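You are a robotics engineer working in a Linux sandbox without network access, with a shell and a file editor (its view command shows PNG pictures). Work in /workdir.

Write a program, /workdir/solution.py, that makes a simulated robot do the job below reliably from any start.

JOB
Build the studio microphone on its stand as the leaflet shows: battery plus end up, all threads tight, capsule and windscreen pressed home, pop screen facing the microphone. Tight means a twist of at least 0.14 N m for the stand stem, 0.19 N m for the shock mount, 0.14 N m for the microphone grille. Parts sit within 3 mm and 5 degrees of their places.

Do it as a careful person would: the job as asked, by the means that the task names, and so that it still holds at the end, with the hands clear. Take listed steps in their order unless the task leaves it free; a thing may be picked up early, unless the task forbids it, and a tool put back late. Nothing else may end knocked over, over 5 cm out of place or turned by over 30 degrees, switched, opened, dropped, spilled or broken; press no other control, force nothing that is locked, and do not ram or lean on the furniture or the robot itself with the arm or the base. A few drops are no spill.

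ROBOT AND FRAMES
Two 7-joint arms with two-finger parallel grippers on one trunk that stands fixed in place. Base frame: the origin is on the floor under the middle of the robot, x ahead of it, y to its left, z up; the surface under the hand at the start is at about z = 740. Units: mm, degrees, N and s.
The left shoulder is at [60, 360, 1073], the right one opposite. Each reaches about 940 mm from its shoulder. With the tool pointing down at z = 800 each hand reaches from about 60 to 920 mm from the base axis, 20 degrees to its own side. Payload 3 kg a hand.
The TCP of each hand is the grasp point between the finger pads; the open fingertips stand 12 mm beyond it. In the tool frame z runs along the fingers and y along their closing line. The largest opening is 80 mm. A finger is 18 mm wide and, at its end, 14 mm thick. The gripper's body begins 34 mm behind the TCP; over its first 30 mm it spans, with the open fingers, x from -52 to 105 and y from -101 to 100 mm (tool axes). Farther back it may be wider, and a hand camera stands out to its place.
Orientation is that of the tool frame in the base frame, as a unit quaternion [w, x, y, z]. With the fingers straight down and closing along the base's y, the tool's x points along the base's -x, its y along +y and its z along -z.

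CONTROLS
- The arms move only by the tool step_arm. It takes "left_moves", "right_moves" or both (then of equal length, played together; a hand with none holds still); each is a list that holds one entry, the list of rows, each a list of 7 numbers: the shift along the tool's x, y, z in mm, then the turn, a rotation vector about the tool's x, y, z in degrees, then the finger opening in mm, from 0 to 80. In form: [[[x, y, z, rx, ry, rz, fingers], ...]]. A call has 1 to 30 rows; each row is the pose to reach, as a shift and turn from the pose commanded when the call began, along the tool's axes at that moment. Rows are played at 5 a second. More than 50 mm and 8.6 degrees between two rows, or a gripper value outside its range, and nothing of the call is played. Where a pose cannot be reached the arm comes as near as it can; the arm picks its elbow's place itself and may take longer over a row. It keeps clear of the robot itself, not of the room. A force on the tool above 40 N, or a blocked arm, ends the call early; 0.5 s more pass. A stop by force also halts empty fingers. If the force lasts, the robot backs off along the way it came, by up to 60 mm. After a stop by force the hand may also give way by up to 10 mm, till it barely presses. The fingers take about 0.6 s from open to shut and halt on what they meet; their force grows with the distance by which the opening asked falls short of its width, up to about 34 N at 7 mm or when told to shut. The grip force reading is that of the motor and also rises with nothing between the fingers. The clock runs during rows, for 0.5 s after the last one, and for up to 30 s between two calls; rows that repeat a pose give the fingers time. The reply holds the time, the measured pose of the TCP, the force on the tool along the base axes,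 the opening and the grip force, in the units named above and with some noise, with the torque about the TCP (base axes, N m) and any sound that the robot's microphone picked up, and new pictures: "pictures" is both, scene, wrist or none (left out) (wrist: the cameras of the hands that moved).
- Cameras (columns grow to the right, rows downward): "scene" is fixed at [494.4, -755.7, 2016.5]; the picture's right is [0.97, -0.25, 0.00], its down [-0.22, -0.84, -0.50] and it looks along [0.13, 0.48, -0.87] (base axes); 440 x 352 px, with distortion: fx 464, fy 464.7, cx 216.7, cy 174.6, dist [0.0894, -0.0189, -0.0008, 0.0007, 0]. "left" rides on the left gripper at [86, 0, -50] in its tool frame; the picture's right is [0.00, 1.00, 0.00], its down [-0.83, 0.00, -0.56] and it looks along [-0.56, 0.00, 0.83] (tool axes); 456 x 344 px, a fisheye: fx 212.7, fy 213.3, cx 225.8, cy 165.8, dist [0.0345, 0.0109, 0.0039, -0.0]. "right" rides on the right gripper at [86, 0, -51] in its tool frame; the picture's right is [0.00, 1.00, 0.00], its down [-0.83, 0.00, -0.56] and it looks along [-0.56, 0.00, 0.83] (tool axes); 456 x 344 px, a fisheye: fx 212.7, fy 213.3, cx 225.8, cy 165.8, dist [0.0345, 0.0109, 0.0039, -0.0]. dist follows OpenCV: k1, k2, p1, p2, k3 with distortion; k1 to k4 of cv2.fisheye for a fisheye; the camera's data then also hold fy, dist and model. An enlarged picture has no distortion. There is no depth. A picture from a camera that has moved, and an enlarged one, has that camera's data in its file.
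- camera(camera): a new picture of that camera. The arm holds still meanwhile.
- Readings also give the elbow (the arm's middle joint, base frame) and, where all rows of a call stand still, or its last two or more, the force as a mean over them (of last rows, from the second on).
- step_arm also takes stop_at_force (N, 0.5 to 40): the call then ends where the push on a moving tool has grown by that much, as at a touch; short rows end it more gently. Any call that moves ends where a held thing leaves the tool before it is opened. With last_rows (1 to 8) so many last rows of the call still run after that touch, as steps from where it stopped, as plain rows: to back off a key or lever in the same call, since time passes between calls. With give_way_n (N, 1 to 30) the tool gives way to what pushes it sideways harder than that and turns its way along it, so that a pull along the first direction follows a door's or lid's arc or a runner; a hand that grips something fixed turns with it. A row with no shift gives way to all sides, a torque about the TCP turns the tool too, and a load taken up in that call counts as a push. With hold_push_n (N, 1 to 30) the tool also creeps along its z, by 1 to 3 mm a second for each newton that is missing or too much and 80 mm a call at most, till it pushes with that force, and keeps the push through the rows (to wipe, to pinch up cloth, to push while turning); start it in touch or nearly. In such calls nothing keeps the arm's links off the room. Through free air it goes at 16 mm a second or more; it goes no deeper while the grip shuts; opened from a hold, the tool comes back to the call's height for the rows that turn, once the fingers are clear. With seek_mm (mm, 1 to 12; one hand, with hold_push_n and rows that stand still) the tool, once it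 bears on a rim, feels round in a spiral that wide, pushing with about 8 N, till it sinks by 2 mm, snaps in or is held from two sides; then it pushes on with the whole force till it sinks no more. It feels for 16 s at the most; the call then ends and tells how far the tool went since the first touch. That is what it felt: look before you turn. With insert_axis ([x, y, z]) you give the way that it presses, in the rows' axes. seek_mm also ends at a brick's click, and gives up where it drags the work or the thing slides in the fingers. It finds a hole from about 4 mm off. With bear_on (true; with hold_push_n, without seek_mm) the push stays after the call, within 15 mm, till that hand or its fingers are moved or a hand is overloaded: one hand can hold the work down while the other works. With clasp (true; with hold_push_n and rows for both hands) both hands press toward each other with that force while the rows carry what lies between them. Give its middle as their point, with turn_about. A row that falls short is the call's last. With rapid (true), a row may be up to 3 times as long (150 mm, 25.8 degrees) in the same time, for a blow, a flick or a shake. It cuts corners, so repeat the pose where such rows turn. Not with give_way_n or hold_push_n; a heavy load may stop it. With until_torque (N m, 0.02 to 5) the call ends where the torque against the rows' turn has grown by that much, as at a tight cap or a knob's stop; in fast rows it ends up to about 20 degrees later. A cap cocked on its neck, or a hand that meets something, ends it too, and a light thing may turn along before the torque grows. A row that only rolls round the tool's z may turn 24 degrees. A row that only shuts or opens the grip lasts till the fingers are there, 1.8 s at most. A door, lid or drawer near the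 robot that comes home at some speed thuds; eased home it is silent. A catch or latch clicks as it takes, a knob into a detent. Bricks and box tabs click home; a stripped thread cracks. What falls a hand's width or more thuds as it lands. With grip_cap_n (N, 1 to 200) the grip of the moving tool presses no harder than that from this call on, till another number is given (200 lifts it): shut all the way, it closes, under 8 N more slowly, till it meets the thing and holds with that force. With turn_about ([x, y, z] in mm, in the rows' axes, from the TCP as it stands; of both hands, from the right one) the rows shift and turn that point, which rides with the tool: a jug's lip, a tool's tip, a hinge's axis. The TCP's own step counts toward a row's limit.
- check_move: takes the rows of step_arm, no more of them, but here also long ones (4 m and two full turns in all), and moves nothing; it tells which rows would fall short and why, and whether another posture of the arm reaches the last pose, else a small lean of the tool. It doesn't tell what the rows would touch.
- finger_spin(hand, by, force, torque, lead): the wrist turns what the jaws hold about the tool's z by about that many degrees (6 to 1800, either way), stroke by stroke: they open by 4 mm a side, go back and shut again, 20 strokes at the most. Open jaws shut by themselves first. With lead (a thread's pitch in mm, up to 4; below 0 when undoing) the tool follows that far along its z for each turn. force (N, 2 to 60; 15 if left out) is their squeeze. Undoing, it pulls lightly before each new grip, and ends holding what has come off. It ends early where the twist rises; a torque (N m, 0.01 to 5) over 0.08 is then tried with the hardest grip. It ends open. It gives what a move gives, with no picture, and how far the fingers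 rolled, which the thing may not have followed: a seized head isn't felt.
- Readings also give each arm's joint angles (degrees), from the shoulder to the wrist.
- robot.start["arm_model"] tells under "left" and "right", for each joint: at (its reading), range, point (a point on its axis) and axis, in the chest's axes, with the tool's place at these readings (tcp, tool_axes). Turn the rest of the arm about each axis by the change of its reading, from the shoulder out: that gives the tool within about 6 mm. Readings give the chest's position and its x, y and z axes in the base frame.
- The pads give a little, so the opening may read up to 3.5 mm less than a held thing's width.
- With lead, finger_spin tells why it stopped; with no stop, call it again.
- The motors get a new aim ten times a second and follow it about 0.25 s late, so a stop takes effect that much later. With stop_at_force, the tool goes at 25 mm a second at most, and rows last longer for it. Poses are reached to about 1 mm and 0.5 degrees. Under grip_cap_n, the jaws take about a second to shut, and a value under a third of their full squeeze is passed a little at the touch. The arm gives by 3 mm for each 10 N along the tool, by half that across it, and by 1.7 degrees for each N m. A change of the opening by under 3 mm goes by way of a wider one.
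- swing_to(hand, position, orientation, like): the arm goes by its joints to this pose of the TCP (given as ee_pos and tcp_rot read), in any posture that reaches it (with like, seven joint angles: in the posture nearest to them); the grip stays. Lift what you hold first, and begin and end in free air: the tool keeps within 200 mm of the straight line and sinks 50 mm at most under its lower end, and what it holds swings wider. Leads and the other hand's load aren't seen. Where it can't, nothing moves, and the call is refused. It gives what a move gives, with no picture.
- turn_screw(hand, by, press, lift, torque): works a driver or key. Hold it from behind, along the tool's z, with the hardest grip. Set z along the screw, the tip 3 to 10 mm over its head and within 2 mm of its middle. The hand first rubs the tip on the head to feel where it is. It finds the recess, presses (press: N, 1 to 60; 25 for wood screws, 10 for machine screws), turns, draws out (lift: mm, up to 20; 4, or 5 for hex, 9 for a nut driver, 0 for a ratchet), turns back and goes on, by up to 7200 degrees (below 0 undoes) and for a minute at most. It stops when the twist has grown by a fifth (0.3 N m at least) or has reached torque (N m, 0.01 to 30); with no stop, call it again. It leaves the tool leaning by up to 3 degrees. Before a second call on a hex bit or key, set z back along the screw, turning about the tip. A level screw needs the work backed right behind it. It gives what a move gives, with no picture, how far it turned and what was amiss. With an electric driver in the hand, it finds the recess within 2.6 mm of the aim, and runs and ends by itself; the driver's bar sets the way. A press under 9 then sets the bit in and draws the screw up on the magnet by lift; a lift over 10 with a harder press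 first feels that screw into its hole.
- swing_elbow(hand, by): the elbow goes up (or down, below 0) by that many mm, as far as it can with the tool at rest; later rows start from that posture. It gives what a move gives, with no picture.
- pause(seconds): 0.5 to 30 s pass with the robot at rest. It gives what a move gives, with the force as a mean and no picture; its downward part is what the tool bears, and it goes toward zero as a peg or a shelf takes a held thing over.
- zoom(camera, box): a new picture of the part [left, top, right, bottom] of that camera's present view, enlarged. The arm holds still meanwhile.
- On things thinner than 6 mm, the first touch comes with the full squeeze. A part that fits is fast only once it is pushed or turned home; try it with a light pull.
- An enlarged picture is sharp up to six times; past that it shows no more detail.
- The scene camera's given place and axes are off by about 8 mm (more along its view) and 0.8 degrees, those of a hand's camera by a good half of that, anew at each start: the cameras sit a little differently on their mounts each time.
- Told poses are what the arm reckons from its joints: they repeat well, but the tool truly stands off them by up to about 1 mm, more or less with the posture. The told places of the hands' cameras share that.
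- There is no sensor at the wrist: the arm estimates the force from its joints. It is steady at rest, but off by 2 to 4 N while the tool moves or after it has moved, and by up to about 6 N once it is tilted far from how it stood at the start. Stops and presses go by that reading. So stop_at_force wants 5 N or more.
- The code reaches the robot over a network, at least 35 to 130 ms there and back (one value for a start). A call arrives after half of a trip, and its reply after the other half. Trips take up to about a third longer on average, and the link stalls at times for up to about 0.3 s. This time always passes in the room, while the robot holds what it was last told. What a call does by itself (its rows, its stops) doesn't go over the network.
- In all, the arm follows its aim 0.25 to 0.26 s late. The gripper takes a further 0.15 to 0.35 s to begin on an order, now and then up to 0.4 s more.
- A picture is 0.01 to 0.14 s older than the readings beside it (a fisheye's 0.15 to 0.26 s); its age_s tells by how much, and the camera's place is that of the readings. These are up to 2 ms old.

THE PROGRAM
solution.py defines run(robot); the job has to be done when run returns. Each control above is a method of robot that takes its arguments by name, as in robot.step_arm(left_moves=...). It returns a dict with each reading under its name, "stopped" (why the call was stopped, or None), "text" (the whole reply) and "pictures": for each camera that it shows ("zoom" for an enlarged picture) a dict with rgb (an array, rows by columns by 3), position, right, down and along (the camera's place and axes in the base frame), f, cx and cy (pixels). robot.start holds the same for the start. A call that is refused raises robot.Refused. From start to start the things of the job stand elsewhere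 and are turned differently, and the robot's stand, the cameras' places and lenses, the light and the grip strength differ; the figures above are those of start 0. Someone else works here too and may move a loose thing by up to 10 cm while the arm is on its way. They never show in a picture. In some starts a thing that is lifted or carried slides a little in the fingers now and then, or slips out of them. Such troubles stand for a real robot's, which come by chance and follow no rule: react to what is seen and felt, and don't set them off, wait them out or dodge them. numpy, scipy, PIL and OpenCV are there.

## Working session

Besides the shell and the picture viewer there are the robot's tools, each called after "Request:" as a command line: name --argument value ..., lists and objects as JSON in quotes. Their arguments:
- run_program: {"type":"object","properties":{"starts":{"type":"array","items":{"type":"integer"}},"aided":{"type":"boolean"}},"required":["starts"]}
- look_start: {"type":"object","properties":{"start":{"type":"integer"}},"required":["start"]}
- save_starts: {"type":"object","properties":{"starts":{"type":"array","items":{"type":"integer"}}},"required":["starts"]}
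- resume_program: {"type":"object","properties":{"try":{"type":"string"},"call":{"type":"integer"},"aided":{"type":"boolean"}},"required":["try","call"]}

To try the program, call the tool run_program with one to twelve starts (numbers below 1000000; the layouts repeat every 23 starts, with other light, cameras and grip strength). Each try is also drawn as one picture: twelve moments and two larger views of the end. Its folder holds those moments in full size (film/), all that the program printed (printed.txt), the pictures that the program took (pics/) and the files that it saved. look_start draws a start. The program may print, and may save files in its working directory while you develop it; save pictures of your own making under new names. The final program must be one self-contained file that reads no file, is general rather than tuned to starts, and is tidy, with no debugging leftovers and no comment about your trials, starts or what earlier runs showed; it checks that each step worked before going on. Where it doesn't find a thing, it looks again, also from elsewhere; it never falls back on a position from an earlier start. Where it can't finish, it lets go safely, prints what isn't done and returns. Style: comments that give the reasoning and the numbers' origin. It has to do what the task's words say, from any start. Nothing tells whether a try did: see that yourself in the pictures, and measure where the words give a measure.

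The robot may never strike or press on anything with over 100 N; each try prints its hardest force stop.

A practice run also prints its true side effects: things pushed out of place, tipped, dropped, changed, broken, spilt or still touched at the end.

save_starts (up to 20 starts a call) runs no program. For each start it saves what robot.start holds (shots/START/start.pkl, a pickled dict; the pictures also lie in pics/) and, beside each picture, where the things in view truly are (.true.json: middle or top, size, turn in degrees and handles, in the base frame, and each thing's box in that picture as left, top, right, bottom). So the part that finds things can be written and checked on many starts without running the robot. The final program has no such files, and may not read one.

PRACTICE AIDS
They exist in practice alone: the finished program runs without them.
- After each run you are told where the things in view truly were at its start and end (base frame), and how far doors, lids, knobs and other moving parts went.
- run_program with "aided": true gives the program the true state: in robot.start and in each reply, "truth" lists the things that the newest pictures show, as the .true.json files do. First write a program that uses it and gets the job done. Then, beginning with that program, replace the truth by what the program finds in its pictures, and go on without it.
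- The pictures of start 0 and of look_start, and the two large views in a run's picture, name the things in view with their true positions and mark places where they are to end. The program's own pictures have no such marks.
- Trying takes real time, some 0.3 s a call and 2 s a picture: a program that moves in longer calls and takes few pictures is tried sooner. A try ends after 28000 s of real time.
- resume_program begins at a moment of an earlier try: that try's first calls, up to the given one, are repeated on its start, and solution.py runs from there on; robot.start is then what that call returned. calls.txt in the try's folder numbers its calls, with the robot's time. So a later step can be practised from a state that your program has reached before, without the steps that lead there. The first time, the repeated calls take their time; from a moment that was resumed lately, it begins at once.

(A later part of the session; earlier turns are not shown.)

```bash
cd /workdir && cat b.sh && wc -l src/*.py dev/*.py
```

```text
#!/bin/bash
cd /workdir; cat src/*.py > main.py
if [ -n "$1" ]; then cat main.py dev/common.py dev/$1.py > solution.py; else cp main.py solution.py; fi
python3 -c "import ast;ast.parse(open('solution.py').read())"
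   393 src/a_core.py
   306 src/b_vision.py
   198 src/c_hand.py
   278 src/d_plan.py
   403 src/e_job.py
    23 dev/common.py
    71 dev/dims.py
    20 dev/dims2.py
    29 dev/dims3.py
    10 dev/dims4.py
    17 dev/e1.py
     6 dev/e10.py
    28 dev/e11.py
    12 dev/e12.py
    21 dev/e13.py
    25 dev/e14.py
    23 dev/e15.py
    19 dev/e16.py
    22 dev/e17.py
    16 dev/e2.py
    13 dev/e3.py
    15 dev/e4.py
     8 dev/e5.py
    12 dev/e6.py
    14 dev/e7.py
    13 dev/e8.py
    20 dev/e9.py
    54 dev/exp.py
    84 dev/full.py
    13 dev/leafshots.py
    41 dev/lib0.py
    44 dev/lib1.py
     8 dev/m.py
    16 dev/mont.py
    22 dev/off.py
    38 dev/plan_off.py
    15 dev/t1.py
    80 dev/vis1.py
  2430 total
```

```bash
cd /workdir && cat src/a_core.py
```

```text
"""Builds the studio microphone on its stand, in the leaflet's order.

Every part is known by its shape. It is found, and later measured, by laying the edges of that
shape over enlarged pictures from the hands' cameras. One hand carries a part to its place while
the other one watches from the side. Units: mm, degrees, N, N m.
"""
import contextlib
import functools
import itertools
from collections import namedtuple

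import cv2
import numpy as np
from scipy.spatial import cKDTree
from scipy.spatial.distance import cdist
from scipy.spatial.transform import Rotation

TABLE = 740.0                       # height of the table top, from the task
UP = np.array([0.0, 0.0, 1.0])


class Setback(Exception):
    """Something did not go as planned: look again, then try again."""


def rot(vector):
    """Rotation matrix of a rotation vector in degrees."""
    return cv2.Rodrigues(np.radians(np.asarray(vector, float)))[0]


def rotvec(matrix):
    return Rotation.from_matrix(matrix).as_rotvec(degrees=True)


def length(v):
    return np.linalg.norm(v, axis=-1)


def dot(u, v):
    return (u * v).sum(-1)


def unit(v):
    return v / np.maximum(length(v)[..., None], 1e-9)


def bearing(v):
    return np.degrees(np.arctan2(v[..., 1], v[..., 0]))


def wrap(angle, period=360.0):
    return (angle + period / 2) % period - period / 2


def level(yaw):
    """The level unit vector with this bearing."""
    return np.array([np.cos(np.radians(yaw)), np.sin(np.radians(yaw)), 0 * yaw]).T


def grid(*lines):
    """All combinations of the values, one per row."""
    return np.stack(np.meshgrid(*lines), -1).reshape(-1, len(lines)).astype(float)


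def thin(points, most):
    return points[::len(points) // most + 1]


# ---------------------------------------------------------------- shapes

class Lathe:
    """A turned shape, given by its outline as (radius, height) corners.

    Each corner is a circle that shows as an edge, except those listed in `smooth`.
    """
    rim_only = False

    def __init__(self, outline, at=(0, 0, 0), axes=np.eye(3), smooth=()):
        self.outline = np.array(outline, float)
        self.at, self.axes, self.smooth = np.array(at, float), axes, smooth

    def edges(self, eye):
        """Points and tangents of the circles, and of the flanks as seen from the eye."""
        eye = (eye - self.at) @ self.axes
        facing = np.arctan2(eye[1], eye[0])
        points, tangents = [], []
        for i, (r, z) in enumerate(self.outline):
            if r > 0 and i not in self.smooth:
                a = facing + np.linspace(0, 2 * np.pi, int(16 + 2.5 * r), endpoint=False)
                points.append(np.c_[r * np.cos(a), r * np.sin(a), z + 0 * a])
                tangents.append(np.c_[-np.sin(a), np.cos(a), 0 * a])
        for (r0, z0), (r1, z1) in zip(self.outline[:-1], self.outline[1:]):
            if z1 - z0 < 1.5:
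                continue
            # The line of sight grazes a cone where cos(angle) = radius at eye level / range.
            graze = (r0 + (r1 - r0) / (z1 - z0) * (eye[2] - z0)) / (length(eye[:2]) + 1e-6)
            if abs(graze) < 1:
                n = int((z1 - z0) / 1.5)
                for a in facing + np.arccos(graze) * np.array([-1, 1]):
                    out = np.array([np.cos(a), np.sin(a), 0])
                    foot, run = out * r0 + z0 * UP, out * (r1 - r0) + (z1 - z0) * UP
                    points.append(foot + run * (np.arange(n)[:, None] + 0.5) / n)
                    tangents.append(np.tile(unit(run), (n, 1)))
        return np.vstack(points) @ self.axes.T + self.at, np.vstack(tangents) @ self.axes.T

    def distance(self, points):
        """Distance to the surface, below zero inside."""
        q = (points - self.at) @ self.axes
        r, z = np.hypot(q[..., 0], q[..., 1]), q[..., 2]
        nearest, inside = np.full(r.shape, 1e3), np.zeros(r.shape, bool)
        for (r0, z0), (r1, z1) in zip(self.outline, np.roll(self.outline, -1, 0)):
            dr, dz = r1 - r0, z1 - z0
            if r0 == r1 == 0 or dr == dz == 0:
                continue
            t = np.clip(((r - r0) * dr + (z - z0) * dz) / (dr * dr + dz * dz), 0, 1)
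            nearest = np.minimum(nearest, np.hypot(r - r0 - t * dr, z - z0 - t * dz))
            if dz:
                inside ^= ((z0 > z) != (z1 > z)) & (r < r0 + (z - z0) * dr / dz)
        return np.where(inside, -nearest, nearest)

    def skin(self):
        """Points about 4 mm apart all over the surface."""
        rings = []
        for p, q in zip(self.outline, np.roll(self.outline, -1, 0)):
            for r, z in np.linspace(p, q, int(length(q - p) / 4) + 1, endpoint=False):
                a = np.linspace(0, 2 * np.pi, int(1.6 * r) + 1, endpoint=False)
                rings.append(np.c_[r * np.cos(a), r * np.sin(a), z + 0 * a])
        return np.vstack(rings) @ self.axes.T + self.at


class Block:
    """A box between two corners. With `corner`, its upright edges are rounded that much,
    and only its rim against the table is looked for."""

    def __init__(self, low, high, corner=0.0):
        low, high = np.minimum(low, high), np.maximum(low, high)
        self.at, self.half = (low + high) / 2, (high - low) / 2
        self.corner, self.rim_only = corner, corner > 0

    def edges(self, eye):
        points, tangents = [], []
        for i in range(2 if self.corner else 3):
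            j, k = (i + 1) % 3, (i + 2) % 3
            n = int(min(1.4 * self.half[i], 40))
            for u, v in itertools.product({-self.half[j], self.half[j]},
                                          {-self.half[k], self.half[k]}):
                line = np.zeros((n, 3))
                line[:, i] = np.linspace(-0.9, 0.9, n) * (self.half[i] - self.corner)
                line[:, j], line[:, k] = u, v
                points.append(line)
                tangents.append(np.tile(np.eye(3)[i], (n, 1)))
        return np.vstack(points) + self.at, np.vstack(tangents)

    def distance(self, points):
        q = np.abs(points - self.at) - self.half
        x, y, z = q[..., 0] + self.corner, q[..., 1] + self.corner, q[..., 2]
        flat = (np.hypot(np.maximum(x, 0), np.maximum(y, 0))
                + np.minimum(np.maximum(x, y), 0) - self.corner)
        return np.where((flat > 0) & (z > 0), np.hypot(flat, z), np.maximum(flat, z))

    def skin(self, spacing=6):
        points = grid(*(np.linspace(-h, h, int(2 * h / spacing) + 2) for h in self.half)) + self.at
        return points[np.abs(self.distance(points)) < 2]


def square(half, z0, z1, x=0.0, y=0.0):
    return Block((x - half, y - half, z0), (x + half, y + half, z1))


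class Thing:
    """Shapes that move as one. `pos` is the middle of its foot, `axes` its orientation.

    It looks the same when turned by `period` about its axis (0: by any angle). `tint` is its
    colour against the table's, as logarithms of brightness, red over blue, green over both.
    """
    SIGHT_STEPS = np.array([0.6, 1, 1.6, 2.5, 4, 6, 9, 12, 16, 20, 25, 30, 36, 43, 50, 60, 75])

    def __init__(self, name, shapes, period=0, tint=None):
        self.name, self.shapes, self.period, self.tint = name, shapes, period, tint
        self.pos, self.axes = None, np.eye(3)
        self.own_skin = np.vstack([shape.skin() for shape in shapes])
        self.height = self.own_skin[:, 2].max()
        self.radius = length(self.own_skin[:, :2]).max()
        self.size = length(self.own_skin - self.height / 2 * UP).max()

    def put(self, pos, axes=None):
        self.pos = np.array(pos, float)
        self.axes = self.axes if axes is None else axes

    def point(self, height):
        return self.pos + height * self.axes[:, 2]

    @property
    def middle(self):
        return self.point(self.height / 2)

    @property
    def yaw(self):
        return bearing(self.axes[:, 1]) - 90

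    @property
    def lean(self):
        return np.degrees(np.arccos(np.clip(self.axes[2, 2], -1, 1)))

    def skin(self):
        return self.own_skin @ self.axes.T + self.pos

    def own_distance(self, points):
        return np.min([shape.distance(points) for shape in self.shapes], axis=0)

    def distance(self, points):
        return self.own_distance((points - self.pos) @ self.axes)

    def hides(self, points, eye):
        """Which of the points this thing hides from the eye, or comes within 0.7 mm of hiding."""
        way = unit(eye - points)
        along = ((self.middle - points) * way).sum(1)
        near = length(points + along[:, None] * way - self.middle) < self.size + 1
        hidden = np.zeros(len(points), bool)
        if near.any():
            steps = along[near, None] + np.arange(-self.size, self.size, 3.0)
            steps = np.clip(steps, 2.5, length(eye - points[near])[:, None] - 40)
            samples = points[near, None] + way[near, None] * steps[..., None]
            hidden[near] = (self.distance(samples) < 0.7).any(1)
        return hidden

    def edges(self, eye):
        """The edges that face the eye: points, tangents, and whether they are part of the
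        silhouette, which shows even where the thing itself is all black."""
        eye = (eye - self.pos) @ self.axes
        found = []
        for shape in self.shapes:
            points, tangents = shape.edges(eye)
            sight = unit(eye - points)[:, None] * self.SIGHT_STEPS[:, None]
            clear = (self.own_distance(points[:, None] + sight) > -0.03).all(1)
            points, tangents, behind = points[clear], tangents[clear], (points[:, None] - sight)[clear]
            rim = (self.own_distance(behind) > -0.03).all(1)
            found.append(np.c_[points, tangents, rim][rim | (not shape.rim_only)])
        found = np.vstack(found)
        return found[:, :3] @ self.axes.T + self.pos, found[:, 3:6] @ self.axes.T, found[:, 6]

    def rest(self, lean):
        """How it rests on the table with its axis about `lean` from upright (0, 90 or 180):
        its pos from the spot under its middle, and its axes."""
        # Lying, it settles at the slope that brings its mass lowest.
        ways = [rot([0, angle, 0]) for angle in ([lean] if lean != 90 else range(75, 106))]
        axes = min(ways, key=lambda a: (self.own_skin @ a[2]).mean() - (self.own_skin @ a[2]).min())
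        return np.array([-axes[0, 2] * self.height / 2, 0, -(self.own_skin @ axes[2]).min()]), axes


# ---------------------------------------------------------------- the kit
# All sizes were measured by fitting these shapes to close pictures from several sides.

STUD, SOCKET = (-25, 0), (50, 0)            # on the base, for the stem and the post
HOLDER, PEG = (6, 37.6, 9), (63.5, 7.5, 31)     # on the parts stand: feet of post and pop screen
LEAFLET_LEAN = 30

# Where the pads may take a part: its width there, the stretch of its axis with that width, TCP
# heights to try, the closing line's angle from the part's y, and how far the TCP stays back.
Grip = namedtuple("Grip", "width band heights phase back", defaults=(0, 0))
# Pitch; TCP height over the part's foot while turning; squeeze for running on and for tightening.
Thread = namedtuple("Thread", "pitch height squeeze")


class Part(Thing):
    """A part and its place: on `mate`, over the mate's point `at`.

    Heights of its foot over the mate's: `mouth` where it first meets the stand, `stop` where it
    comes to rest when pushed on, `seat` where it ends. It may be let go up to `slide` above its
    stop where the fingers can't follow it further. `squeeze` is the grip that it takes.
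    """

    def __init__(self, name, shapes, tint, mate, mouth, seat, grips, period=0, at=(0, 0),
                 stop=None, slide=0, squeeze=34, thread=None):
        super().__init__(name, shapes, period, tint)
        self.mate, self.at, self.mouth, self.seat, self.stop = mate, at, mouth, seat, stop or seat
        self.grips, self.slide, self.squeeze, self.thread = grips, slide, squeeze, thread

    def place(self, height):
        """Its pos and axes on the mate, at this height."""
        return self.mate.pos + self.mate.axes @ [*self.at, height], self.mate.axes

    @property
    def level(self):
        """How high its foot is over the mate's."""
        return self.pos[2] - self.mate.pos[2]

    @property
    def skew(self):
        """By how much it is turned from the nearest way that it may face."""
        return wrap(self.yaw - self.mate.yaw, self.period) if self.period else 0.0

    def is_on(self):
        """Whether it is down on its mate, well within the job's 3 mm and 5 degrees."""
        return (length((self.pos - self.place(0)[0])[:2]) < 3 and abs(self.skew) < 3.5
                and self.seat - 3 < self.level < self.stop + 2)


def make_kit():
    """The base, the parts stand, the leaflet, and the parts in the leaflet's order."""
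    base = Thing("base", period=360, tint=(-0.8, 0, 0), shapes=[
        Block((-84.6, -59.7, 0), (84.6, 59.7, 14.8), corner=32),
        Lathe([(0, 16), (16, 16), (14, 20), (4.9, 20), (4.9, 30), (4, 31.8), (0, 31.8)],
              at=(*STUD, 0), smooth=(4,)),
        square(8.4, 16, 40, *SOCKET), square(6.5, 40, 40, *SOCKET)])
    stand = Thing("parts stand", period=360, tint=(-0.1, 0.3, 0.04), shapes=[
        Block((-79.5, -67, 0.5), (79.5, 67, 8.3), corner=1),
        Lathe([(15.5, 9), (19, 9), (19, 29.5), (15.5, 29.5)], at=(-56, 38, 0)),
        Lathe([(7.7, 9), (11.2, 9), (11.2, 23), (7.7, 23)], at=(-57, -44, 0)),
        Lathe([(7.7, 9), (11.2, 9), (11.2, 17), (7.7, 17)], at=(3.5, -43, 0)),
        square(8.6, 9, 33, *HOLDER[:2]), square(5, 9, 49, *PEG[:2])])
    leaflet = Thing("leaflet", [Block((0, -210, 0), (0, 210, 303))])
    stem = Part(
        "stem", [Lathe([(0, 0), (11, 0), (11, 14), (11, 38.6), (9.8, 39.7), (4.9, 39.7),
                        (4.9, 48.5), (4, 49), (4, 50.6), (0, 50.6)], smooth=(3, 6, 7))],
        tint=(-0.3, 0, 0), mate=base, at=STUD, mouth=31.8, stop=25, seat=20,
        grips=[Grip(22, (0, 38), (30,))], thread=Thread(1.5, 30, (28, 39)))
    mount = Part(
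        "shock mount",
        [Lathe([(0, 0), (12, 0), (12, 12), (19, 12), (19, 49.8), (16.7, 49.8), (15.4, 48.4),
                (15.4, 17), (0, 17)], smooth=(2, 3, 7)),
         Lathe([(24.9, 16), (28.9, 16), (28.9, 20.4), (24.9, 20.4)]),
         Lathe([(24.9, 42), (28.9, 42), (28.9, 46.5), (24.9, 46.5)])],
        tint=(-1.4, 0, -0.03), mate=stem, mouth=50.6, stop=44.7, seat=39.7,
        grips=[Grip(57.8, (39, 49), (44,))], thread=Thread(1.5, 46, (11, 15)))
    body = Part(
        "body", [Lathe([(0, 0), (14.9, 0.5), (14.9, 96.9), (11.9, 96.9), (11.9, 114), (11.2, 115),
                        (8.5, 115), (7.5, 113.8), (7.5, 55), (0, 55)], smooth=(8,))],
        tint=(-0.7, 0, 0), mate=mount, mouth=49.8, seat=17.6,
        grips=[Grip(29.8, (0, 96), (88, 70))])
    cube = Part(
        "name cube", [square(25, 0, 30), Lathe([(15.6, 30)])], period=90,
        tint=(-0.5, -0.6, 0.27), mate=body, mouth=115, seat=32.2, slide=26,
        grips=[Grip(50, (0, 30), (30, 22, 15))])
    # The cap with the nub, the plus end, is the top; the wrapper's white band starts at 36.
    battery = Part(
        "battery", [Lathe([(0, 0), (7.1, 0.5), (7.1, 36.2), (7.1, 48.9), (2.4, 48.9), (2.4, 50.3),
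                           (0, 50.3)], smooth=(4,))],
        tint=(-0.6, 0, 0.17), mate=body, mouth=115, seat=55.7, slide=32,
        grips=[Grip(14.2, (0, 49), (49, 44))])
    ring = Part(
        "ring", [Lathe([(12.4, 0), (16.95, 0.4), (16.95, 8.5), (16.4, 9), (13.4, 9), (12.4, 8)],
                       smooth=(2,))],
        tint=(-0.4, 0.75, -0.04), mate=body, mouth=115, seat=97.4, squeeze=12,
        grips=[Grip(33.9, (0, 9), (13.5, 16))])
    capsule = Part(
        "capsule", [Lathe([(0, 0), (7.1, 0), (7.1, 8), (11.6, 8), (11.6, 28), (10, 32), (0, 32)],
                          smooth=(2, 4))],
        tint=(-0.55, 0.65, 0.17), mate=body, mouth=115, seat=107.1,
        grips=[Grip(23.2, (8, 28), (24,))])
    grille = Part(
        "grille", [Lathe([(0, 0), (16.6, 0), (16.6, 10), (21.05, 14.5), (21.05, 42), (17.9, 48.3),
                          (10, 49.6), (0, 50)], smooth=(2, 6))],
        tint=(-0.5, 0, 0), mate=body, mouth=139.1, stop=110.7, seat=107.3,
        grips=[Grip(42.1, (15, 42), (40, 34))], thread=Thread(1.0, 42, (15, 21)))
    windscreen = Part(
        "windscreen", [Lathe([(0, 0), (28.4, 0.5), (28.4, 37.3), (26.6, 45), (20, 50.5),
                              (10, 53.5), (0, 54)], smooth=(3, 4, 5))],
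        tint=(-0.7, 1.0, -0.48), mate=grille, mouth=50, seat=13.7, squeeze=15,
        grips=[Grip(56.8, (0, 38), (38, 32))])
    post = Part(
        "post", [square(4.95, 0, 139.5)], period=90,
        tint=(-0.9, 0.08, 0), mate=base, at=SOCKET, mouth=40, seat=16,
        grips=[Grip(9.9, (40, 139), (120, 95))])
    # The disc's normal is the screen's x. It is taken by the rim, or by the sleeve if it lies flat.
    screen = Part(
        "pop screen",
        [square(8.35, 0, 26.5),
         Lathe([(0, -1), (34.8, -1), (34.8, -3.8), (39.7, -3.8), (39.7, 3.8), (34.8, 3.8),
                (34.8, 1), (0, 1)], at=(0, 0, 65.5), axes=rot([0, 90, 0]), smooth=(1, 6))],
        period=180, tint=(-1.0, 0, 0), mate=post, mouth=139.5, seat=122,
        grips=[Grip(7.6, None, (65.5,), phase=90, back=35), Grip(7.6, None, (101,), phase=90),
               Grip(16.7, (0, 26), (9,))])
    return base, stand, leaflet, [stem, mount, body, cube, battery, ring, capsule, grille,
                                  windscreen, post, screen]


@functools.cache
def gripper_shapes(opening):
    """The hand in its tool frame, fingers last: sizes from the task, and from pictures of it."""
    shapes = [Block((-22, -104, -110), (22, 104, -34)),     # body
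              Block((-46, -46, -210), (46, 46, -95)),       # wrist
              Block((-33, -90, -150), (33, 90, -75)),       # flange and handle
              Block((-53, -18, -80), (-22, 18, -43)),       # block at the back
              Block((68, -15, -80), (106, 15, -36)),        # camera
              Block((22, -8, -98), (75, 8, -60))]           # its stalk
    for side in (-1, 1):
        inner = side * opening / 2
        shapes += [Block((-9, inner, -7), (9, inner + side * 14.5, 12)),
                   Block((-10.5, inner + side * 8, -34), (10.5, inner + side * 26, -7))]
    return shapes
```

```bash
cd /workdir && cat src/b_vision.py
```

```text
# ---------------------------------------------------------------- measuring in pictures

def sample(image, pixels, how=cv2.INTER_LINEAR):
    """The image's values at an array of pixels; zero outside."""
    flat = pixels.reshape(-1, 2).astype(np.float32)
    rows = np.resize(flat, (len(flat) // 1024 + 1, 1024, 2))
    values = cv2.remap(image, rows, None, how).reshape(rows.size // 2, -1)
    return values[:len(flat)].reshape(*pixels.shape[:-1], image.shape[2])


class View:
    """An enlarged picture of a hand's camera, with that camera's corrected place."""

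    def __init__(self, picture, hand, grippers):
        self.hand, self.grippers, self.rgb = hand, grippers, picture["rgb"]
        self.f, self.centre = picture["f"], np.array([picture["cx"], picture["cy"]])
        self.told_eye = np.array(picture["position"], float)
        self.told_axes = np.array([picture[k] for k in ("right", "down", "along")]).T
        self.shift = np.zeros(3)        # by how much this arm's reckoning is off here
        self.image = cv2.GaussianBlur(self.rgb.astype(np.float32), (0, 0), 0.8)
        self.tints = cv2.transform(np.log(self.image + 8),
                                   np.array([[1 / 3] * 3, [1, 0, -1], [-0.5, 1, -0.5]]))
        self.fields = {}

    @property
    def eye(self):
        return self.told_eye + self.told_axes @ self.hand.mount[:3] + self.shift

    @property
    def axes(self):
        return self.told_axes @ rot(self.hand.mount[3:])

    def pixels(self, points):
        q = (points - self.eye) @ self.axes
        return q[..., :2] / np.maximum(q[..., 2:], 1.0) * self.f + self.centre

    def inside(self, pixels):
        return ((pixels > 4) & (pixels < np.array(self.rgb.shape[1::-1]) - 5)).all(-1)

    def shows(self, points):
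        return self.inside(self.pixels(points))

    def scale(self, point):
        """Pixels per mm at this point."""
        return self.f / max((point - self.eye) @ self.axes[:, 2], 1.0)

    def tint_match(self, points, tint):
        """How well the mean colour over each set of points fits the tint: 0 to 1.

        Brightness counts little, since it changes with shadow and shine."""
        miss = sample(self.tints, self.pixels(points)).mean(-2) - self.hand.table_tint - tint
        allowed = [0.45, 0.16, 0.09] + np.array([0, 0.25, 0.15]) * length(tint[1:])
        return np.exp(-0.5 * ((miss / allowed) ** 2).sum(-1))

    def edge_strength(self, pixels, across, blur):
        """How well the picture has edges at these pixels that lie square to `across`: -1 to 1.

        Gradients count by their doubled angle, so it doesn't matter which side is darker,
        and they saturate at a few grey levels, so a faint outline counts like a strong one.
        """
        blur = max(0.5, round(2 * blur) / 2)
        if blur not in self.fields:
            gx, gy = (cv2.Sobel(self.image, -1, *d) / 8 for d in ((1, 0), (0, 1)))
            power = (gx * gx + gy * gy).sum(2)
            field = np.dstack([(gx * gx - gy * gy).sum(2), 2 * (gx * gy).sum(2)])
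            field /= (power + 6 + 3 * np.median(power))[..., None]
            self.fields[blur] = cv2.GaussianBlur(field, (0, 0), blur)
        field = sample(self.fields[blur], pixels)
        nx, ny = across[..., 0], across[..., 1]
        return field[..., 0] * (nx * nx - ny * ny) + field[..., 1] * 2 * nx * ny

    def normals(self, points, tangents):
        pixels = self.pixels(points)
        along = unit(self.pixels(points + 0.1 * tangents) - pixels)
        return pixels, along[..., ::-1] * [-1, 1]

    def nearest_edges(self, pixels, across, reach):
        """For each pixel: how far along `across` the best edge lies, and its worth, 0 to 1."""
        steps = np.arange(-reach - 1, reach + 1.1, 0.5)
        line = pixels[:, None] + across[:, None] * steps[:, None]
        aside = 1.5 * across[:, None, ::-1] * [-1, 1]
        profile = sum(sample(self.image, line + k * aside, cv2.INTER_CUBIC) for k in (-1, 0, 1)) / 3
        slope, steps = length(profile[:, 2:] - profile[:, :-2]), steps[2:-2]
        left, middle, right = slope[:, :-2], slope[:, 1:-1], slope[:, 2:]
        merit = middle * np.exp(-(steps / reach) ** 2) * ((middle > left) & (middle >= right))
        best = np.arange(len(pixels)), merit.argmax(1)
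        left, middle, right = left[best], middle[best], right[best]
        bend = np.minimum(left + right - 2 * middle, -1e-6)
        offset = steps[best[1]] + 0.25 * np.clip((left - right) / bend, -1, 1)
        return offset, np.where(merit[best] > 0, middle ** 2 / (middle ** 2 + 40), 0)

    def visible_edges(self, things, others):
        """The things' edges that are in the picture and behind nothing else: points, tangents,
        and how surely they show."""
        found = []
        for thing in things:
            points, tangents, rim = thing.edges(self.eye)
            keep = self.shows(points)
            for other in [*others, *self.grippers]:
                if other is not thing and other.pos is not None and keep.any():
                    keep[keep] = ~other.hides(points[keep], self.eye)
            found.append(np.c_[points, tangents, 0.3 + 0.7 * rim][keep])
        found = np.vstack(found)
        return found[:, :3], found[:, 3:6], found[:, 6]


class Slack:
    """How far things that move as one may be from where they are thought to be: standard
    deviations of a shift along, and a turn about, three axes through a pivot."""

    def __init__(self, things, shift, turn=(0, 0, 0), axes=np.eye(3), pivot=None):
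        self.things, self.axes = things, axes
        self.sigma = np.maximum(np.array([*shift, *turn], float), 1e-3)
        self.pivot = things[0].pos.copy() if pivot is None else pivot
        self.poses = [(thing.pos.copy(), thing.axes.copy()) for thing in things]
        self.change = np.zeros(6)

    def motion(self, changes):
        """The rigid motions of these changes, as turns and offsets."""
        turns = Rotation.from_rotvec(changes[..., 3:] @ self.axes.T, degrees=True).as_matrix()
        return turns, self.pivot + changes[..., :3] @ self.axes.T - turns @ self.pivot

    def apply(self, change):
        self.change = change
        turn, offset = self.motion(change)
        for thing, (pos, axes) in zip(self.things, self.poses):
            thing.put(turn @ pos + offset, turn @ axes)

    def undo(self):
        self.apply(np.zeros(6))


def sweep(views, slack, others):
    """Tries a grid of poses over 2.5 deviations, then finer ones round the best, and moves the
    things to where most of their edges lie on edges of the pictures."""
    slack.undo()
    edges = [view.visible_edges(slack.things, others) for view in views]
    # A turn counts by how far it moves the farthest point.
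    local = (np.vstack([thing.skin() for thing in slack.things]) - slack.pivot) @ slack.axes
    lever = [np.radians(np.hypot(local[:, i - 1], local[:, i - 2]).max()) for i in range(3)]
    mm_per_unit = np.array([1, 1, 1, *lever])
    span, step = 2.5 * slack.sigma * mm_per_unit, 0.4
    while True:
        while np.prod(2 * (span // step) + 1) > 4000:
            step *= 1.1
        lines = [np.arange(-(s // step), s // step + 1) * step for s in span]
        changes = slack.change + grid(*lines) / mm_per_unit
        turns, offsets = slack.motion(changes)
        turns, score = turns.swapaxes(1, 2), np.full(len(changes), 1e-3)
        for view, (points, tangents, sure) in zip(views, edges):
            if len(points):
                pixels, across = view.normals(thin(points, 150) @ turns + offsets[:, None],
                                              thin(tangents, 150) @ turns)
                blur = 0.5 * step * view.scale(points.mean(0))
                score += view.edge_strength(pixels, across, blur) @ thin(sure, 150)
        slack.apply(changes[np.argmax(score * np.exp(-0.02 * ((changes / slack.sigma) ** 2).sum(1)))])
        if step < 0.6:
            return
        span, step = np.minimum(span, 1.1 * step), step / 2.5


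def settle(views, slacks, others, view_slack=None, calibrate=None, reaches=(1.2, 0.7, 0.4, 0.3)):
    """Least-squares fit of things' edges to the pictures' edges, searched ever more narrowly
    (`reaches`, in mm). `view_slack` lets each view shift, since the arms' reckoning is off by
    up to 1 mm; `calibrate` is a hand whose camera's mounting is fitted as well.

    Returns, for each slack, its support: the share of visible edges that the pictures bear out.
    """
    view_slack = view_slack or [0.0] * len(views)
    # The task gives the mounting's error as some 4 mm and 0.5 degrees.
    sigma = np.concatenate([s.sigma for s in slacks] + [[max(v, 1e-3)] * 3 for v in view_slack]
                           + [[4, 4, 4, 0.5, 0.5, 0.5]])
    origin = np.concatenate([np.zeros(6 * len(slacks)), *(v.shift for v in views), np.zeros(6)])
    origin, first_view = origin * (not calibrate), 6 * len(slacks)
    for reach in reaches:
        rows, misses, worths, shares = [], [], [], []
        for (i, slack), (j, view) in itertools.product(enumerate(slacks), enumerate(views)):
            points, tangents, sure = view.visible_edges(slack.things, others)
            if not len(points):
                continue
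            pixels, across = view.normals(points, tangents)
            scale = view.scale(points.mean(0))
            miss, worth = view.nearest_edges(pixels, across, max(2.0, round(reach * scale)))
            # How each miss changes as its point moves, and so with each unknown.
            g = np.stack([((view.pixels(points + 0.01 * e) - pixels) * across).sum(1) / 0.01
                          for e in np.eye(3)], 1)
            row = np.zeros((len(points), len(sigma)))
            pivot = slack.pivot + slack.axes @ slack.change[:3]
            row[:, 6 * i:6 * i + 6] = np.c_[g @ slack.axes,
                                            np.radians(np.cross(points - pivot, g)) @ slack.axes]
            row[:, first_view + 3 * j:first_view + 3 * j + 3] = -g
            if view.hand is calibrate:
                row[:, -6:] = -np.c_[g @ view.axes,
                                     np.radians(np.cross(points - view.eye, g)) @ view.axes]
            # Misses are counted in units of their expected size: half a pixel of blur, and
            # 0.1 mm for the facets that the round parts really have.
            noise = np.hypot(0.5, 0.1 * scale)
            rows.append(row / noise)
            misses.append(miss / noise)
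            worths.append(worth)
            shares.append(np.outer(sure, np.arange(len(slacks)) == i))
        if not rows:
            return np.zeros(len(slacks))
        rows, misses, worths, shares = map(np.concatenate, (rows, misses, worths, shares))
        state = np.concatenate([s.change for s in slacks] + [v.shift for v in views]
                               + [calibrate.mount if calibrate else np.zeros(6)])
        step = np.zeros(len(sigma))
        for width in np.geomspace(max(1.5, 5 * reach), 1.5, 5):
            # Neighbouring points err alike, so eight of them count as one.
            weight = worths / (1 + ((misses - rows @ step) / width) ** 2) ** 2 / 8
            step = np.linalg.solve(rows.T @ (rows * weight[:, None]) + np.diag(sigma ** -2.0),
                                   rows.T @ (weight * misses) - (state - origin) / sigma ** 2)
        state += step
        for i, slack in enumerate(slacks):
            slack.apply(state[6 * i:6 * i + 6])
        for j, view in enumerate(views):
            view.shift = state[first_view + 3 * j:first_view + 3 * j + 3]
        if calibrate:
            calibrate.mount = state[-6:]
    borne_out = np.minimum(1, 2 * worths) * (np.abs(misses - rows @ step) < 2)
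    return borne_out @ shares / np.maximum(shares.sum(0), 15)


def register(view, things, others, doubt=3.0):
    """Shifts a view so that it agrees with where the things are known to be."""
    slack = Slack(things, (doubt, doubt, doubt / 2))
    sweep([view], slack, others)
    view.shift = view.shift - slack.change[:3]
    slack.undo()


def resting_slack(thing, shift, turn):
    """The slack of a thing at rest. One that lies may be propped up on something."""
    if 20 < thing.lean < 160:
        return Slack([thing], (shift, shift, 1.5), (0, 3, turn), rot(thing.yaw * UP), thing.middle)
    return Slack([thing], (shift, shift, 0.4), (0, 0, turn if thing.period else 0))


def confirm(views, thing, others, shift=2.0, turn=2.0):
    """Fits a resting thing near where it is thought to be, in the three views that have it
    nearest their middle. Returns the support, lessened where the colour is wrong."""
    views = sorted((view for view in views if view.shows(thing.middle)),
                   key=lambda view: length(view.pixels(thing.middle) - view.centre))[:3]
    if not views:
        return 0.0
    slack = resting_slack(thing, shift, turn)
    sweep(views[:1], slack, others)
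    for view in views[1:]:
        register(view, [thing], others, 1.5)
    support, = settle(views, [slack], others, [0.0] + [1.0] * (len(views) - 1))
    colour = max(view.tint_match(thin(thing.skin(), 60), thing.tint) for view in views)
    for view in views:
        view.shift = np.zeros(3)
    return support * min(1.0, 0.5 + colour)


def search(views, thing, others, spots, lean):
    """Tries the thing on all spots and in all directions, resting at this lean: first by its
    colour, then by its outline. Returns the likeliest pose as (support, pos, axes)."""
    offset, tipped = thing.rest(lean)
    turn = 7.5 if thing.size > 60 else 12
    seen = [view.shows(spots + (offset + tipped[:, 2] * thing.height / 2) * UP) for view in views]

    # The outline hardly changes within a tile of 90 mm, or within some 10 degrees of view.
    @functools.cache
    def outline(direction):
        thing.put(np.zeros(3), np.eye(3))
        return [thin(a, 90) for a in thing.edges(400 * unit(np.array(direction) + 1e-3))[:2]]

    tiles, found = (spots[:, :2] // 90) @ [1000, 1], []
    for yaw in np.arange(0, 360 if lean == 90 else thing.period or 1, turn):
        axes, feet = rot(yaw * UP) @ tipped, spots + rot(yaw * UP) @ offset
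        colour = np.zeros((len(views), len(spots)))
        for view, shown, match in zip(views, seen, colour):
            match[shown] = view.tint_match(feet[shown, None] + thin(thing.own_skin, 24) @ axes.T,
                                           thing.tint)
        likely = colour.max(0) > 0.4
        for tile in np.unique(tiles[likely]):
            these = likely & (tiles == tile)
            middle, score = feet[these].mean(0), np.zeros((len(views) + 1, these.sum()))
            for i in np.flatnonzero(colour[:, these].max(1) > 0.2):
                view = views[i]
                direction = tuple(np.round(6 * unit((view.eye - middle) @ axes)))
                points, tangents = (a @ axes.T for a in outline(direction))
                strength = view.edge_strength(view.pixels(points + feet[these, None]),
                                              view.normals(points + middle, tangents)[1],
                                              max(1.5, thing.size / 30) * view.scale(middle))
                score[i] = strength.mean(1) * colour[i, these] ** 0.3
            score = np.sort(score, 0)[-2:].sum(0)
            found.append((score.max(), feet[these][score.argmax()], axes))
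    found.sort(key=lambda f: -f[0])
    fits = [(0.0, None, np.eye(3))]
    for score, pos, axes in found[:8]:
        if score < 0.6 * found[0][0] and max(fit[0] for fit in fits) > 0.6:
            break
        thing.put(pos, axes)
        support = confirm(views, thing, others, max(2.0, thing.size / 25), turn / 3)
        # Two things can't be in the same place.
        core = thin(thing.skin(), 200)
        if all((other.distance(core) < -2.5).mean() < 0.05 for other in others
               if other is not thing and other.pos is not None):
            fits.append((support, thing.pos, thing.axes))
    thing.pos = None
    return max(fits, key=lambda f: f[0])
```

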